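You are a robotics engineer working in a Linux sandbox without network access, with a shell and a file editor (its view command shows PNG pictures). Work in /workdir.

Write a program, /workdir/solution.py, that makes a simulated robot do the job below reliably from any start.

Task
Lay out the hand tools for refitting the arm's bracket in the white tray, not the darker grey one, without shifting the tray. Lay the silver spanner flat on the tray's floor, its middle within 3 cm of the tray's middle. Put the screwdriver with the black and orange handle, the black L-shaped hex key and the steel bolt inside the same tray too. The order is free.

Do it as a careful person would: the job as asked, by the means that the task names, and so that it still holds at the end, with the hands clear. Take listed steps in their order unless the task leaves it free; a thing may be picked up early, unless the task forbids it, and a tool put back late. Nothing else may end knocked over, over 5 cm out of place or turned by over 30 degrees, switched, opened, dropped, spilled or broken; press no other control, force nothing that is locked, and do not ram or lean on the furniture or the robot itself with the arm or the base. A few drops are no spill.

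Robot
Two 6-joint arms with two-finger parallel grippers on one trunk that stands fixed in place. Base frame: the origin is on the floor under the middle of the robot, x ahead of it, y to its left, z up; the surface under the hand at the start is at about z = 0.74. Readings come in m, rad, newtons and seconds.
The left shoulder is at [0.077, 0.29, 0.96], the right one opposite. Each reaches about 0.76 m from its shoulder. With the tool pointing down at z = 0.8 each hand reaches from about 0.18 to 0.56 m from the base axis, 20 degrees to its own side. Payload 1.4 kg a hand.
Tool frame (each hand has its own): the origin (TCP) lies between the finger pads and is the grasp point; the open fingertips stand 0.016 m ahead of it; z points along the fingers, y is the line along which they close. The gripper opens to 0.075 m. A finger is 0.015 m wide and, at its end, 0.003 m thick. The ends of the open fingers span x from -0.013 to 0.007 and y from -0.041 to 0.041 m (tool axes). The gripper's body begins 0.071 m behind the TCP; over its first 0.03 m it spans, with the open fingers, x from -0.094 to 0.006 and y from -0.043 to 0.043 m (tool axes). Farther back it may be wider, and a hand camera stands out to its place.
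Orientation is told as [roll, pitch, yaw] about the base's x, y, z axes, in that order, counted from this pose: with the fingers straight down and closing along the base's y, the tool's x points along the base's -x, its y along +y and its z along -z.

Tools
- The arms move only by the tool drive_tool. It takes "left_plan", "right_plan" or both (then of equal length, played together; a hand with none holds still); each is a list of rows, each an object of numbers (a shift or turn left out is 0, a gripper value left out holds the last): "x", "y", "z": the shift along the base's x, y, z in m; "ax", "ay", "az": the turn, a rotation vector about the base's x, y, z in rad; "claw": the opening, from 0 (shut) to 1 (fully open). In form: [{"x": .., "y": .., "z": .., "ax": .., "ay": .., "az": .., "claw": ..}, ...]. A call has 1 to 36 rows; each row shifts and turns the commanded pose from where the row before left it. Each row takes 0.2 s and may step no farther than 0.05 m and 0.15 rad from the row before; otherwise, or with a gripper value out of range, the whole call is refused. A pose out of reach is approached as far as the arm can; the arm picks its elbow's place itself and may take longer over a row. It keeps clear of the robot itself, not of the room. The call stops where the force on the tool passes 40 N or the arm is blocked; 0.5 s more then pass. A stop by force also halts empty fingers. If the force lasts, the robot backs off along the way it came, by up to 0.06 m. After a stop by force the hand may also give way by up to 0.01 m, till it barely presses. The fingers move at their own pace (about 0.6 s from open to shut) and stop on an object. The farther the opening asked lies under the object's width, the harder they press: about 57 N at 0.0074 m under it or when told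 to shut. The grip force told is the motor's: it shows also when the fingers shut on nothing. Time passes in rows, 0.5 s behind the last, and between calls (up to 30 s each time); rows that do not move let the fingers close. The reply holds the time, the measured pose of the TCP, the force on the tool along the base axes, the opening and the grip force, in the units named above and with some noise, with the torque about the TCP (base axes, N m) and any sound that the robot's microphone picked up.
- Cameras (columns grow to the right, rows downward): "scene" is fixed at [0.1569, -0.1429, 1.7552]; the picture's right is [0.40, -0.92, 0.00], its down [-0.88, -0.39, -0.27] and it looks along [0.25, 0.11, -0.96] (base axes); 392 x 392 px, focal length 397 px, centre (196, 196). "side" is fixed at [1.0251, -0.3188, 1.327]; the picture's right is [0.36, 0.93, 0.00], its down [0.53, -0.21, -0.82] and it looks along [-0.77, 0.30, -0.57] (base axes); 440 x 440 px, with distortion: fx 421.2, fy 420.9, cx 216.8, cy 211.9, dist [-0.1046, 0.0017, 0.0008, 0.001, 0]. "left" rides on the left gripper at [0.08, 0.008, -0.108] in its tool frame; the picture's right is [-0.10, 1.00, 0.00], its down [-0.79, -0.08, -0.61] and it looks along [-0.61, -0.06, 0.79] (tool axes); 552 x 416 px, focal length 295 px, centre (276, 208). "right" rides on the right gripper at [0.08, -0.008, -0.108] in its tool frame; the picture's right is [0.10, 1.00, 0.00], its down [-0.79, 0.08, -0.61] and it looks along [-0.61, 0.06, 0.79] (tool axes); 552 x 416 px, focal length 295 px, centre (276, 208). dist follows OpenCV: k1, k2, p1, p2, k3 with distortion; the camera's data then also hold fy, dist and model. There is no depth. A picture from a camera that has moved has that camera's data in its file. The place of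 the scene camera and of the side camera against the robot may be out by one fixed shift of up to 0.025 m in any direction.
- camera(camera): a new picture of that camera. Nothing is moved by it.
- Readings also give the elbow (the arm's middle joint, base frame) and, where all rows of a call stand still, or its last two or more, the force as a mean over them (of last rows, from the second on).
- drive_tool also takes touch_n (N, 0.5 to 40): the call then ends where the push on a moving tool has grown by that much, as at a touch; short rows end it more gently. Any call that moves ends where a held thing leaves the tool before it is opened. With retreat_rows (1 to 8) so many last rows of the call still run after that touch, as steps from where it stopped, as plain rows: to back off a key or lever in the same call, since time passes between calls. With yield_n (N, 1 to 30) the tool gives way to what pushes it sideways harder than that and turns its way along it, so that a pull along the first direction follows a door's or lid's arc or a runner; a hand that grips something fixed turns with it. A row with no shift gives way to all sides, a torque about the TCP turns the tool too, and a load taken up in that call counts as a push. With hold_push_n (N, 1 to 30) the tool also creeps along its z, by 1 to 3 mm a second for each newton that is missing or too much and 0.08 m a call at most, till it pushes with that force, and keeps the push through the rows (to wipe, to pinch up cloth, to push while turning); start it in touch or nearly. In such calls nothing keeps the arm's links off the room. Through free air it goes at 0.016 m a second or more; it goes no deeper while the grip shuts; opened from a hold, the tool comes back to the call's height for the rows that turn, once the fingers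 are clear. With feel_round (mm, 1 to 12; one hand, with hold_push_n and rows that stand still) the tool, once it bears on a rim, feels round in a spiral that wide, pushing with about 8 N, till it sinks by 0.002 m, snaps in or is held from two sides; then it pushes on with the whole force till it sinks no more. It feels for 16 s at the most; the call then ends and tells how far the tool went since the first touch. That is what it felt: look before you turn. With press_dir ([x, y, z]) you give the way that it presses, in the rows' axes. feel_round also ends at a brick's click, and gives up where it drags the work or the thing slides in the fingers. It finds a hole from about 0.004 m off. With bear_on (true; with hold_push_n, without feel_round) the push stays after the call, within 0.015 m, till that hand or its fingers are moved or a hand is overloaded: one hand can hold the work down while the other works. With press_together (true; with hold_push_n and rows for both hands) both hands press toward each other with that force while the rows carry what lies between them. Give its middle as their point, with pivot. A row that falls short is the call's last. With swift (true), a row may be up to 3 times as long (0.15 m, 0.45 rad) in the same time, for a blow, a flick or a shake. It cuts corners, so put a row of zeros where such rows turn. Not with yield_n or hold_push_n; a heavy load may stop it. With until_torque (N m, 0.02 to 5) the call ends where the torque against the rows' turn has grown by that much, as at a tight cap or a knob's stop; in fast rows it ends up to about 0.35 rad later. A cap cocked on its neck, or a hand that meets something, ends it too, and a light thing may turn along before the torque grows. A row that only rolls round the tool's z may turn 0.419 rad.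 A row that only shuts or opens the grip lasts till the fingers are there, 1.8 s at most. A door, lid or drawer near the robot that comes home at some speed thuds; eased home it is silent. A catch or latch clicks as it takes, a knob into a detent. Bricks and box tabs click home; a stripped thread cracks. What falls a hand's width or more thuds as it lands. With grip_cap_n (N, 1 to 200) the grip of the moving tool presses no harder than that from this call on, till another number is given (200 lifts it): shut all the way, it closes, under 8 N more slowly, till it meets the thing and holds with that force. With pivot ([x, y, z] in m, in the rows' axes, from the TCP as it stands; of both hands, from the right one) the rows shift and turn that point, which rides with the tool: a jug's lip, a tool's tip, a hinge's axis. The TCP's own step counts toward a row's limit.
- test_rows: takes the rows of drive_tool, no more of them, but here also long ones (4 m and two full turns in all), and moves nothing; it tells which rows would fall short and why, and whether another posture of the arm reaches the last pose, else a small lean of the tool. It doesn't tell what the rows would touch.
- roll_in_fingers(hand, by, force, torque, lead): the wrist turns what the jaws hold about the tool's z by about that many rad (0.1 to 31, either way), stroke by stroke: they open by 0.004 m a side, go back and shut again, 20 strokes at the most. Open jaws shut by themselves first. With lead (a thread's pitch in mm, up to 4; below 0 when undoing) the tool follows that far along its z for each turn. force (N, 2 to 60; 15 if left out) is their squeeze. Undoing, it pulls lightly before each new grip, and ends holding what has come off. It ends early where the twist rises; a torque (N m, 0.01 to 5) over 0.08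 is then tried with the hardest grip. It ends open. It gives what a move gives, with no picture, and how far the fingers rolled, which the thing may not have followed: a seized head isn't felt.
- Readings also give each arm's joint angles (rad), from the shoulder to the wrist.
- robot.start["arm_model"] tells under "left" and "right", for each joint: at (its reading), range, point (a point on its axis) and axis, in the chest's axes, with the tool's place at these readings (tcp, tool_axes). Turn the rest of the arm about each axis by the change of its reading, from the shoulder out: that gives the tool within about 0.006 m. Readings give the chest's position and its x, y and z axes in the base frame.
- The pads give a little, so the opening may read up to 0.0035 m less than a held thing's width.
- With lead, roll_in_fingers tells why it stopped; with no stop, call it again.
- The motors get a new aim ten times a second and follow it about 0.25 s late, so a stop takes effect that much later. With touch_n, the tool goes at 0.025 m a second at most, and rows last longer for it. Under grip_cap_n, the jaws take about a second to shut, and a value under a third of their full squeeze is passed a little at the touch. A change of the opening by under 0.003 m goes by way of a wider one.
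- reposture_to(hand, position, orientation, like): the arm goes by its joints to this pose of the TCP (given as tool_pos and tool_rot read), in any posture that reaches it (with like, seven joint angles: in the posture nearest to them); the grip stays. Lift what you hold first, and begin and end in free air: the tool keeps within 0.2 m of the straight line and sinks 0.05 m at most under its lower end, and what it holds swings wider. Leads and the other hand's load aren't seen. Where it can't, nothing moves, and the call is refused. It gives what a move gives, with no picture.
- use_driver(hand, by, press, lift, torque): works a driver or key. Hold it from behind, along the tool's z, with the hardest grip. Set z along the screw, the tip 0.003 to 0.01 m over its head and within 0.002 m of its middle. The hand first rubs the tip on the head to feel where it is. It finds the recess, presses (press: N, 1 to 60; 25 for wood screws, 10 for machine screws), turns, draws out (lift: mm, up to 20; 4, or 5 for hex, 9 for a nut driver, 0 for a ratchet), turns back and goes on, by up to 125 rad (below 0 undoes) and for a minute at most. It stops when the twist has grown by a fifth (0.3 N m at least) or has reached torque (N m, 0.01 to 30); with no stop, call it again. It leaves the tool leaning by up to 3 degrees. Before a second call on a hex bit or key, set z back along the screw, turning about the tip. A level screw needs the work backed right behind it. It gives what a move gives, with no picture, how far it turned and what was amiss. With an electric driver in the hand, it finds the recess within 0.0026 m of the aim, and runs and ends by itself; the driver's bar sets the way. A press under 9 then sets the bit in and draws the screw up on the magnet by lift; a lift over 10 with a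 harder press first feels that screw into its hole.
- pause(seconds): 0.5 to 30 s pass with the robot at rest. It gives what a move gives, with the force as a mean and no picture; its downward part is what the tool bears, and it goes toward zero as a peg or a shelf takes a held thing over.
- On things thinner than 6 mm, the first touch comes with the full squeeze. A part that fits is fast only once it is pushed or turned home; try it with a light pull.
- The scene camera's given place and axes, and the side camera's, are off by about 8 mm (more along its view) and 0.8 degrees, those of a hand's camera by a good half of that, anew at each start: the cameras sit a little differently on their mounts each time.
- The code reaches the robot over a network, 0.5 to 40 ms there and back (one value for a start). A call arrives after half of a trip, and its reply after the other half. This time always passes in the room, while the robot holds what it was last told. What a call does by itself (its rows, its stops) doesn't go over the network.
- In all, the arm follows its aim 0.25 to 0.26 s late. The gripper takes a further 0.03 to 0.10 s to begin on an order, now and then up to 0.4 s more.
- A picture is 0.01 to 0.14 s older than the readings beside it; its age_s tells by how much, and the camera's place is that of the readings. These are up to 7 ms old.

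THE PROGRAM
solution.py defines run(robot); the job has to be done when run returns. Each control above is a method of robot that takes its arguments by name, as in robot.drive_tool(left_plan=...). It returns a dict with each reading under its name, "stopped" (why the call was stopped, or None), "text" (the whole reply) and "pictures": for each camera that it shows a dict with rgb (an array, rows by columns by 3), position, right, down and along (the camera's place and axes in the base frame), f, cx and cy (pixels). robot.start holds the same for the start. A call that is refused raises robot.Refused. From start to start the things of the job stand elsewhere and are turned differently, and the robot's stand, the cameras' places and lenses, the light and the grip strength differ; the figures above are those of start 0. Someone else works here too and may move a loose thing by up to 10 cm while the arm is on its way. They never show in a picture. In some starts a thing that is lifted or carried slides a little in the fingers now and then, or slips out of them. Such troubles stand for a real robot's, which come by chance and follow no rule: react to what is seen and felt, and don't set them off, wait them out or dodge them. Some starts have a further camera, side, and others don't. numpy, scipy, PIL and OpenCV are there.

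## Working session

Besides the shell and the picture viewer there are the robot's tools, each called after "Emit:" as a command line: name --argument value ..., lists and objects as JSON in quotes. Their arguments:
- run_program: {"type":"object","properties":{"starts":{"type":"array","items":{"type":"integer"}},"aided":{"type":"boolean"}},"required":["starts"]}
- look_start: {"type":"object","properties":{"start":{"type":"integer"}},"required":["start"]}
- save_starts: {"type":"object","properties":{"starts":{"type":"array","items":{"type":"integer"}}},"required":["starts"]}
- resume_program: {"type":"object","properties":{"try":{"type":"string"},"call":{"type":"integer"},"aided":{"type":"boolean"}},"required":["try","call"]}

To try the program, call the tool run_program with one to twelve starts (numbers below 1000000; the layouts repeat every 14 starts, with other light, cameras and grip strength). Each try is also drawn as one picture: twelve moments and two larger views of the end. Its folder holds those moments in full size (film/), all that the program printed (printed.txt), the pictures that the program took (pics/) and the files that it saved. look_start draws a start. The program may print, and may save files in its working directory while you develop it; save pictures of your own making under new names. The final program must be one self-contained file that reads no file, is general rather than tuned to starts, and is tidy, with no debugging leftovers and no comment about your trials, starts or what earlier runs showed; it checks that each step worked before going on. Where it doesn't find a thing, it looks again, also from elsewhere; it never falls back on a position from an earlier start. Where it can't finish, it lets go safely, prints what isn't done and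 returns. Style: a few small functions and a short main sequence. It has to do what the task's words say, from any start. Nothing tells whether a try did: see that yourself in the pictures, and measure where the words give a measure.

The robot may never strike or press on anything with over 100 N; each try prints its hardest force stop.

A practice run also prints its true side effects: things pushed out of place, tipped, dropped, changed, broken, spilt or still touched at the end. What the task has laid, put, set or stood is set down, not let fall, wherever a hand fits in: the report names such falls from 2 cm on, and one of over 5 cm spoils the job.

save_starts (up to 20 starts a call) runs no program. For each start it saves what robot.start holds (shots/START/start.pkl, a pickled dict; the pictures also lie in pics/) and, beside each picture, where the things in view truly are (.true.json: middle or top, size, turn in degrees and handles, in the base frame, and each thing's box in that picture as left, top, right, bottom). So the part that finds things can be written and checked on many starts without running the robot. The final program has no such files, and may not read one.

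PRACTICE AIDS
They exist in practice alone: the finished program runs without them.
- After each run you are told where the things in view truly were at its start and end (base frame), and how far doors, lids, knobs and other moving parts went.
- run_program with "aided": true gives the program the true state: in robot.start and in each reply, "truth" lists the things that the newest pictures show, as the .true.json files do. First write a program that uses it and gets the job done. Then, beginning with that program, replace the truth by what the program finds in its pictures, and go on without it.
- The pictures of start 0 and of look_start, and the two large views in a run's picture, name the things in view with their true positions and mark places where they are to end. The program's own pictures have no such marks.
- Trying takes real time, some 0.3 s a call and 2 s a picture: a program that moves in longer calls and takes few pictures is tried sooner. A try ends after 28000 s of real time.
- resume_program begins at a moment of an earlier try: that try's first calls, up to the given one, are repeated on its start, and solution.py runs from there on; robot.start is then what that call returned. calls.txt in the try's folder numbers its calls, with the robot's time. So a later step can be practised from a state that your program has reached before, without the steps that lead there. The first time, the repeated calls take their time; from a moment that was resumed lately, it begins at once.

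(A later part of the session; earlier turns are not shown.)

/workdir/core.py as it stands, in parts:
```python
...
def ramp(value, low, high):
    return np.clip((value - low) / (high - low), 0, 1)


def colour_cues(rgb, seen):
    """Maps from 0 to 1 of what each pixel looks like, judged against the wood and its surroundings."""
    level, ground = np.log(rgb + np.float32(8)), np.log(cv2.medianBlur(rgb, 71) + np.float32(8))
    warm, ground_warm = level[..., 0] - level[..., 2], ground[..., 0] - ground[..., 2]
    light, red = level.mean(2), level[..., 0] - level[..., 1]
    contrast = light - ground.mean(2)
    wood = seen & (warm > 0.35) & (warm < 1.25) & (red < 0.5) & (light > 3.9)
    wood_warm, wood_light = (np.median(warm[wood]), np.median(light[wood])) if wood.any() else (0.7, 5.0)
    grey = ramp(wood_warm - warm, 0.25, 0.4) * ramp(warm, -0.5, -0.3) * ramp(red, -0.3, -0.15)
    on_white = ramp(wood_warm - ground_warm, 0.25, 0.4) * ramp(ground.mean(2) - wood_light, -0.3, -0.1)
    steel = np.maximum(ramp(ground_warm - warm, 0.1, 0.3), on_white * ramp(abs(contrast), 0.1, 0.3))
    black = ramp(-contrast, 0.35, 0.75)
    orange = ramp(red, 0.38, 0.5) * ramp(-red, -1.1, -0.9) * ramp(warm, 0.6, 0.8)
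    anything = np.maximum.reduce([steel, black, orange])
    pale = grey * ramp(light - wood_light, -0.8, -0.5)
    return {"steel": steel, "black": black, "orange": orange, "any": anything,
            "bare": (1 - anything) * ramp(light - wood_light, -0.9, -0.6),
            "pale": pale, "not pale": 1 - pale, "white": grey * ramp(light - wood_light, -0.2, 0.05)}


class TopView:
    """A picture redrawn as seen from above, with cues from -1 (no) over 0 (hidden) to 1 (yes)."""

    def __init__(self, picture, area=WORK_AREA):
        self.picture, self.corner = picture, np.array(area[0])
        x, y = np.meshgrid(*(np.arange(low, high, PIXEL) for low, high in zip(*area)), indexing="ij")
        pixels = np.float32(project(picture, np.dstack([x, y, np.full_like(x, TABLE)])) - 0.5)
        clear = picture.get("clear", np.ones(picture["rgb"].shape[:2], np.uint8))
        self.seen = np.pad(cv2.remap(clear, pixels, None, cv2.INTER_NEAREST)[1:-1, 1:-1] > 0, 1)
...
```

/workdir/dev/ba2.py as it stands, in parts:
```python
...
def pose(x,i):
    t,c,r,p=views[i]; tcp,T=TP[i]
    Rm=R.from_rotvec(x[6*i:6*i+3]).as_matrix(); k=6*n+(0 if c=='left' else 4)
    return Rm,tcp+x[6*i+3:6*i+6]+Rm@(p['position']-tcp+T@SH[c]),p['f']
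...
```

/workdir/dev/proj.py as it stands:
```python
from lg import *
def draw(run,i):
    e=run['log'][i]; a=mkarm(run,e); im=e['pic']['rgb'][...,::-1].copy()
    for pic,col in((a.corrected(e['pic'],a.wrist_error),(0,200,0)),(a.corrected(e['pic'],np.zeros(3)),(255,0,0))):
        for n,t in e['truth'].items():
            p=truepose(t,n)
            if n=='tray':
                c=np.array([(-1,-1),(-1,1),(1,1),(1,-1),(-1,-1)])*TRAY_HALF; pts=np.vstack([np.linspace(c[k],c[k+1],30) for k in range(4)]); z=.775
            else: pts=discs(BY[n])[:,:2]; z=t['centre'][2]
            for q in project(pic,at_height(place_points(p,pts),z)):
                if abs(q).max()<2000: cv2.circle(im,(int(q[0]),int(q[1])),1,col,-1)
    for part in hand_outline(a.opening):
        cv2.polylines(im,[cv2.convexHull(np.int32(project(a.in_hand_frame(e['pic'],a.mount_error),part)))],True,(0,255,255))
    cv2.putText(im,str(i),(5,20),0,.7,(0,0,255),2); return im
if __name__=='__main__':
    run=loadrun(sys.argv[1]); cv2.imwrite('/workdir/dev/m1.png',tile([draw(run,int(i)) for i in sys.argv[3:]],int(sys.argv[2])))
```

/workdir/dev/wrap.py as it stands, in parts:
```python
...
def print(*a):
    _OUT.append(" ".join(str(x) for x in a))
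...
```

View /workdir/dev/m1.png

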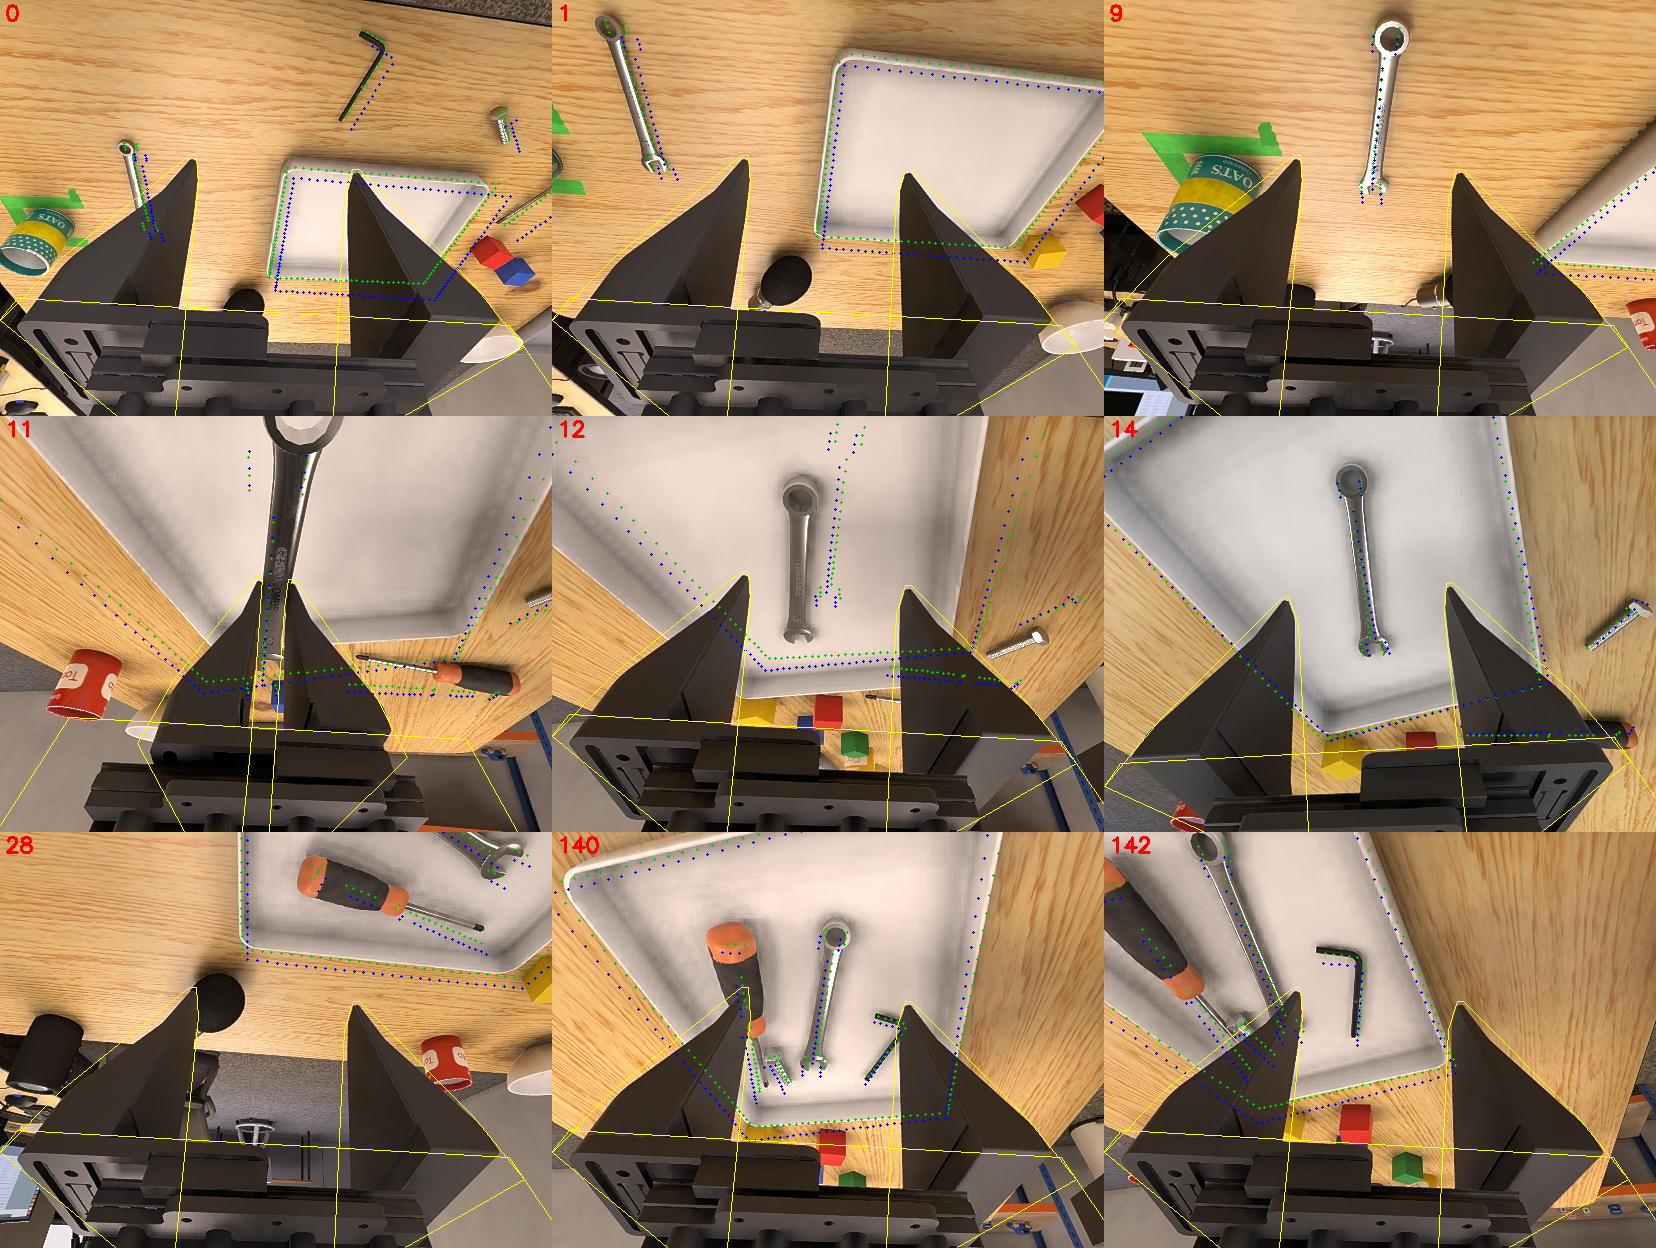

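```bash
cd /workdir && sed -n 38,46p runs/005_start0/calls.txt | cut -c1-200; cat > solution.py <<'E'
import numpy as np
def run(robot):
    def show(r):
        t=[x for x in r.get('truth',[]) if x['name']=='spanner']
        print(r['time_s'],r['right_tool_pos'],r['right_tool_rot'],r['right_joint angles'],r['right_ft_force'],t and t[0]['centre'])
    show(robot.start)
    for i in range(6): show(robot.drive_tool(right_plan=[{}]))
    for i in range(4): show(robot.pause(seconds=0.5))
    show(robot.pause(seconds=3))
    show(robot.pause(seconds=0.5))
E
```

```text
38 57.0 s drive_tool
39 58.0 s drive_tool
40 59.5 s drive_tool
41 63.6 s drive_tool
42 64.4 s drive_tool
43 64.4 s camera
44 66.1 s drive_tool
45 67.4 s drive_tool
46 68.3 s drive_tool
```

Emit:
resume_program --try "005_start0" --call 41 --aided true

```text
start 0: the program ran to its end; ended at 77 s after 12 calls; force stops 0; side effects: spanner is still touched; picture: runs/006_start0/film.png
truly, at the start (base frame, m): spanner middle [0.459, -0.34, 0.744], turned 0.0 degrees; white tray top [0.495, 0.017, 0.743], turned 90.0 degrees; cross screwdriver middle [0.377, 0.291, 0.755], turned -22.0 degrees; white tray middle [0.495, 0.017, 0.757], turned 90.0 degrees; hex key middle [0.268, -0.066, 0.742], turned 162.0 degrees; bolt middle [0.303, 0.147, 0.749], turned 44.0 degrees; red wooden block middle [0.53, 0.27, 0.76], turned -110.0 degrees; yellow wooden block middle [0.63, 0.24, 0.76], turned -76.0 degrees; blue wooden block middle [0.58, 0.35, 0.76], turned -93.0 degrees; green wooden block middle [0.52, 0.45, 0.76], turned -59.0 degrees
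truly, at the end (base frame, m): spanner middle [0.49, 0.01, 0.805], turned 71.0 degrees; white tray top [0.495, 0.017, 0.743], turned 90.0 degrees; cross screwdriver middle [0.377, 0.291, 0.755], turned -22.0 degrees; white tray middle [0.495, 0.017, 0.757], turned 90.0 degrees; hex key middle [0.268, -0.066, 0.742], turned 162.0 degrees; bolt middle [0.303, 0.147, 0.749], turned 44.0 degrees; red wooden block middle [0.53, 0.27, 0.76], turned -110.0 degrees; yellow wooden block middle [0.63, 0.24, 0.76], turned -76.0 degrees; foam windscreen middle [0.72, -0.167, 0.777], turned -26.0 degrees; microphone middle [0.774, -0.195, 0.768], turned -26.0 degrees; green wooden block middle [0.52, 0.45, 0.76], turned -59.0 degrees; blue wooden block middle [0.58, 0.35, 0.76], turned -93.0 degrees; microphone mute button middle [0.806, -0.21, 0.783], slid to -0.0 (shut 0.0, open 0.002); yellow corn tub middle [0.53, 0.57, 0.768], turned -60.0 degrees; red tomato tub middle [0.84, 0.23, 0.78], turned -60.0 degrees
truly, parts that move: yellow pole clamp slides from -547 (shut) to 514 (open) mm: -0 at the start, -0 to -0 on the way, -0 at the end; microphone mute button slides from 0 (shut) to 2 (open) mm: -0 at the start, -0 to -0 on the way, -0 at the end
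63.6 [0.4945, 0.0056, 0.8257] [0.045, -0.255, 1.201] [0.602, 1.269, 0.0, 0.415, 1.271, 1.391, -0.586] [9.4, 5.7, -1.3] [0.512, 0.025, 0.842]
64.4 [0.4959, 0.0062, 0.8204] [0.044, -0.255, 1.201] [0.602, 1.283, 0.0, 0.41, 1.262, 1.391, -0.588] [9.6, 5.1, -0.6] [0.504, 0.02, 0.823]
65.1 [0.4949, 0.0059, 0.8186] [0.047, -0.251, 1.199] [0.602, 1.283, 0.0, 0.417, 1.26, 1.391, -0.586] [7.8, 4.9, -1.3] [0.49, 0.01, 0.804]
65.9 [0.495, 0.006, 0.8187] [0.047, -0.251, 1.199] [0.602, 1.283, 0.0, 0.417, 1.258, 1.391, -0.588] [9.6, 4.3, -2.3] [0.49, 0.01, 0.804]
66.6 [0.495, 0.006, 0.8187] [0.047, -0.251, 1.201] [0.602, 1.281, 0.0, 0.417, 1.258, 1.391, -0.588] [8.6, 5.6, -2.5] [0.49, 0.01, 0.804]
67.4 [0.495, 0.006, 0.8187] [0.047, -0.251, 1.201] [0.602, 1.281, 0.0, 0.417, 1.258, 1.391, -0.588] [9.0, 6.5, -1.7] [0.49, 0.01, 0.804]
68.1 [0.495, 0.0061, 0.8188] [0.047, -0.251, 1.201] [0.602, 1.281, 0.0, 0.419, 1.258, 1.391, -0.588] [8.4, 5.6, -1.5] [0.49, 0.01, 0.804]
69.1 [0.4949, 0.0061, 0.8188] [0.047, -0.251, 1.201] [0.602, 1.281, 0.0, 0.419, 1.258, 1.391, -0.588] [8.3, 5.9, -1.6] [0.49, 0.01, 0.804]
70.2 [0.4949, 0.0061, 0.8189] [0.047, -0.251, 1.201] [0.602, 1.281, 0.0, 0.419, 1.258, 1.391, -0.588] [8.4, 4.9, -1.6] [0.49, 0.01, 0.804]
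71.2 [0.4949, 0.0061, 0.819] [0.047, -0.251, 1.201] [0.602, 1.281, 0.0, 0.419, 1.258, 1.391, -0.588] [7.5, 5.3, -2.1] [0.49, 0.01, 0.804]
72.2 [0.4948, 0.0062, 0.819] [0.047, -0.251, 1.201] [0.602, 1.281, 0.0, 0.419, 1.258, 1.391, -0.588] [7.6, 4.7, -1.1] [0.49, 0.01, 0.804]
75.8 [0.495, 0.0062, 0.8191] [0.047, -0.253, 1.201] [0.602, 1.279, 0.0, 0.421, 1.258, 1.391, -0.588] [7.2, 5.1, -1.5] [0.49, 0.01, 0.805]
76.8 [0.4949, 0.0062, 0.8192] [0.047, -0.253, 1.201] [0.602, 1.279, 0.0, 0.421, 1.258, 1.391, -0.588] [8.0, 5.0, -1.8] [0.49, 0.01, 0.805]
```

```bash
cd /workdir
python3 - <<'E'
s=open('core.py').read()
a=s.index('def colour_cues'); b=s.index('class TopView')
new='''def colour_cues(rgb, seen):
    """Maps from 0 to 1 of what each pixel looks like, judged against the wood and its surroundings."""
    def shades(image):
        level = np.log(image + np.float32(8))
        return level.mean(2), level[..., 0] - level[..., 2], level[..., 0] - level[..., 1]
    (light, warm, red), (ground_light, ground_warm, _) = shades(rgb), shades(cv2.medianBlur(rgb, 101))
    wood = seen & (warm > 0.35) & (warm < 1.25) & (red < 0.5) & (light > 3.9)
    wood_light, wood_warm, wood_red = (np.median(x[wood]) for x in (light, warm, red)) if wood.any() else (5, 0.7, 0.25)
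    edges = cv2.morphologyEx(light, cv2.MORPH_GRADIENT, cv2.getStructuringElement(cv2.MORPH_CROSS, (3, 3)))
    edges = cv2.morphologyEx(edges, cv2.MORPH_CLOSE, np.ones((7, 7)))
    on_white = ramp(wood_warm - ground_warm, 0.25, 0.4) * ramp(ground_light - wood_light, -0.4, -0.2)
    against_white = np.maximum(ramp(ground_light - light, 0.22, 0.42), ramp(edges, 0.07, 0.17))
    grey = ramp(wood_warm - warm, 0.25, 0.4) * ramp(warm, -0.5, -0.3) * ramp(red, -0.3, -0.15)
    steel = np.maximum(ramp(ground_warm - warm, 0.1, 0.3), on_white * against_white * ramp(wood_warm - warm, 0.1, 0.3))
    black = ramp(np.maximum(ground_light, wood_light - 0.2) - light, 0.35, 0.7)
    orange = ramp(red - wood_red, 0.1, 0.2) * ramp(-red, -1.1, -0.9) * ramp(warm, 0.5, 0.7)
    anything = np.maximum.reduce([steel, black, orange])
    pale = grey * ramp(light - wood_light, -0.8, -0.5)
    return {"steel": steel, "black": black, "orange": orange, "any": anything, "bare": 1 - anything,
            "pale": pale, "not pale": 1 - pale, "white": grey * ramp(light - wood_light, -0.2, 0.05)}


'''
s=s[:a]+new+s[b:]
open('core.py','w').write(s)
E
cd dev && python3 cue.py 005 9:s 14:s 20:d 23:d 13:s 24:d 138:b 140:b 153:k
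```

```text
(no output)
```

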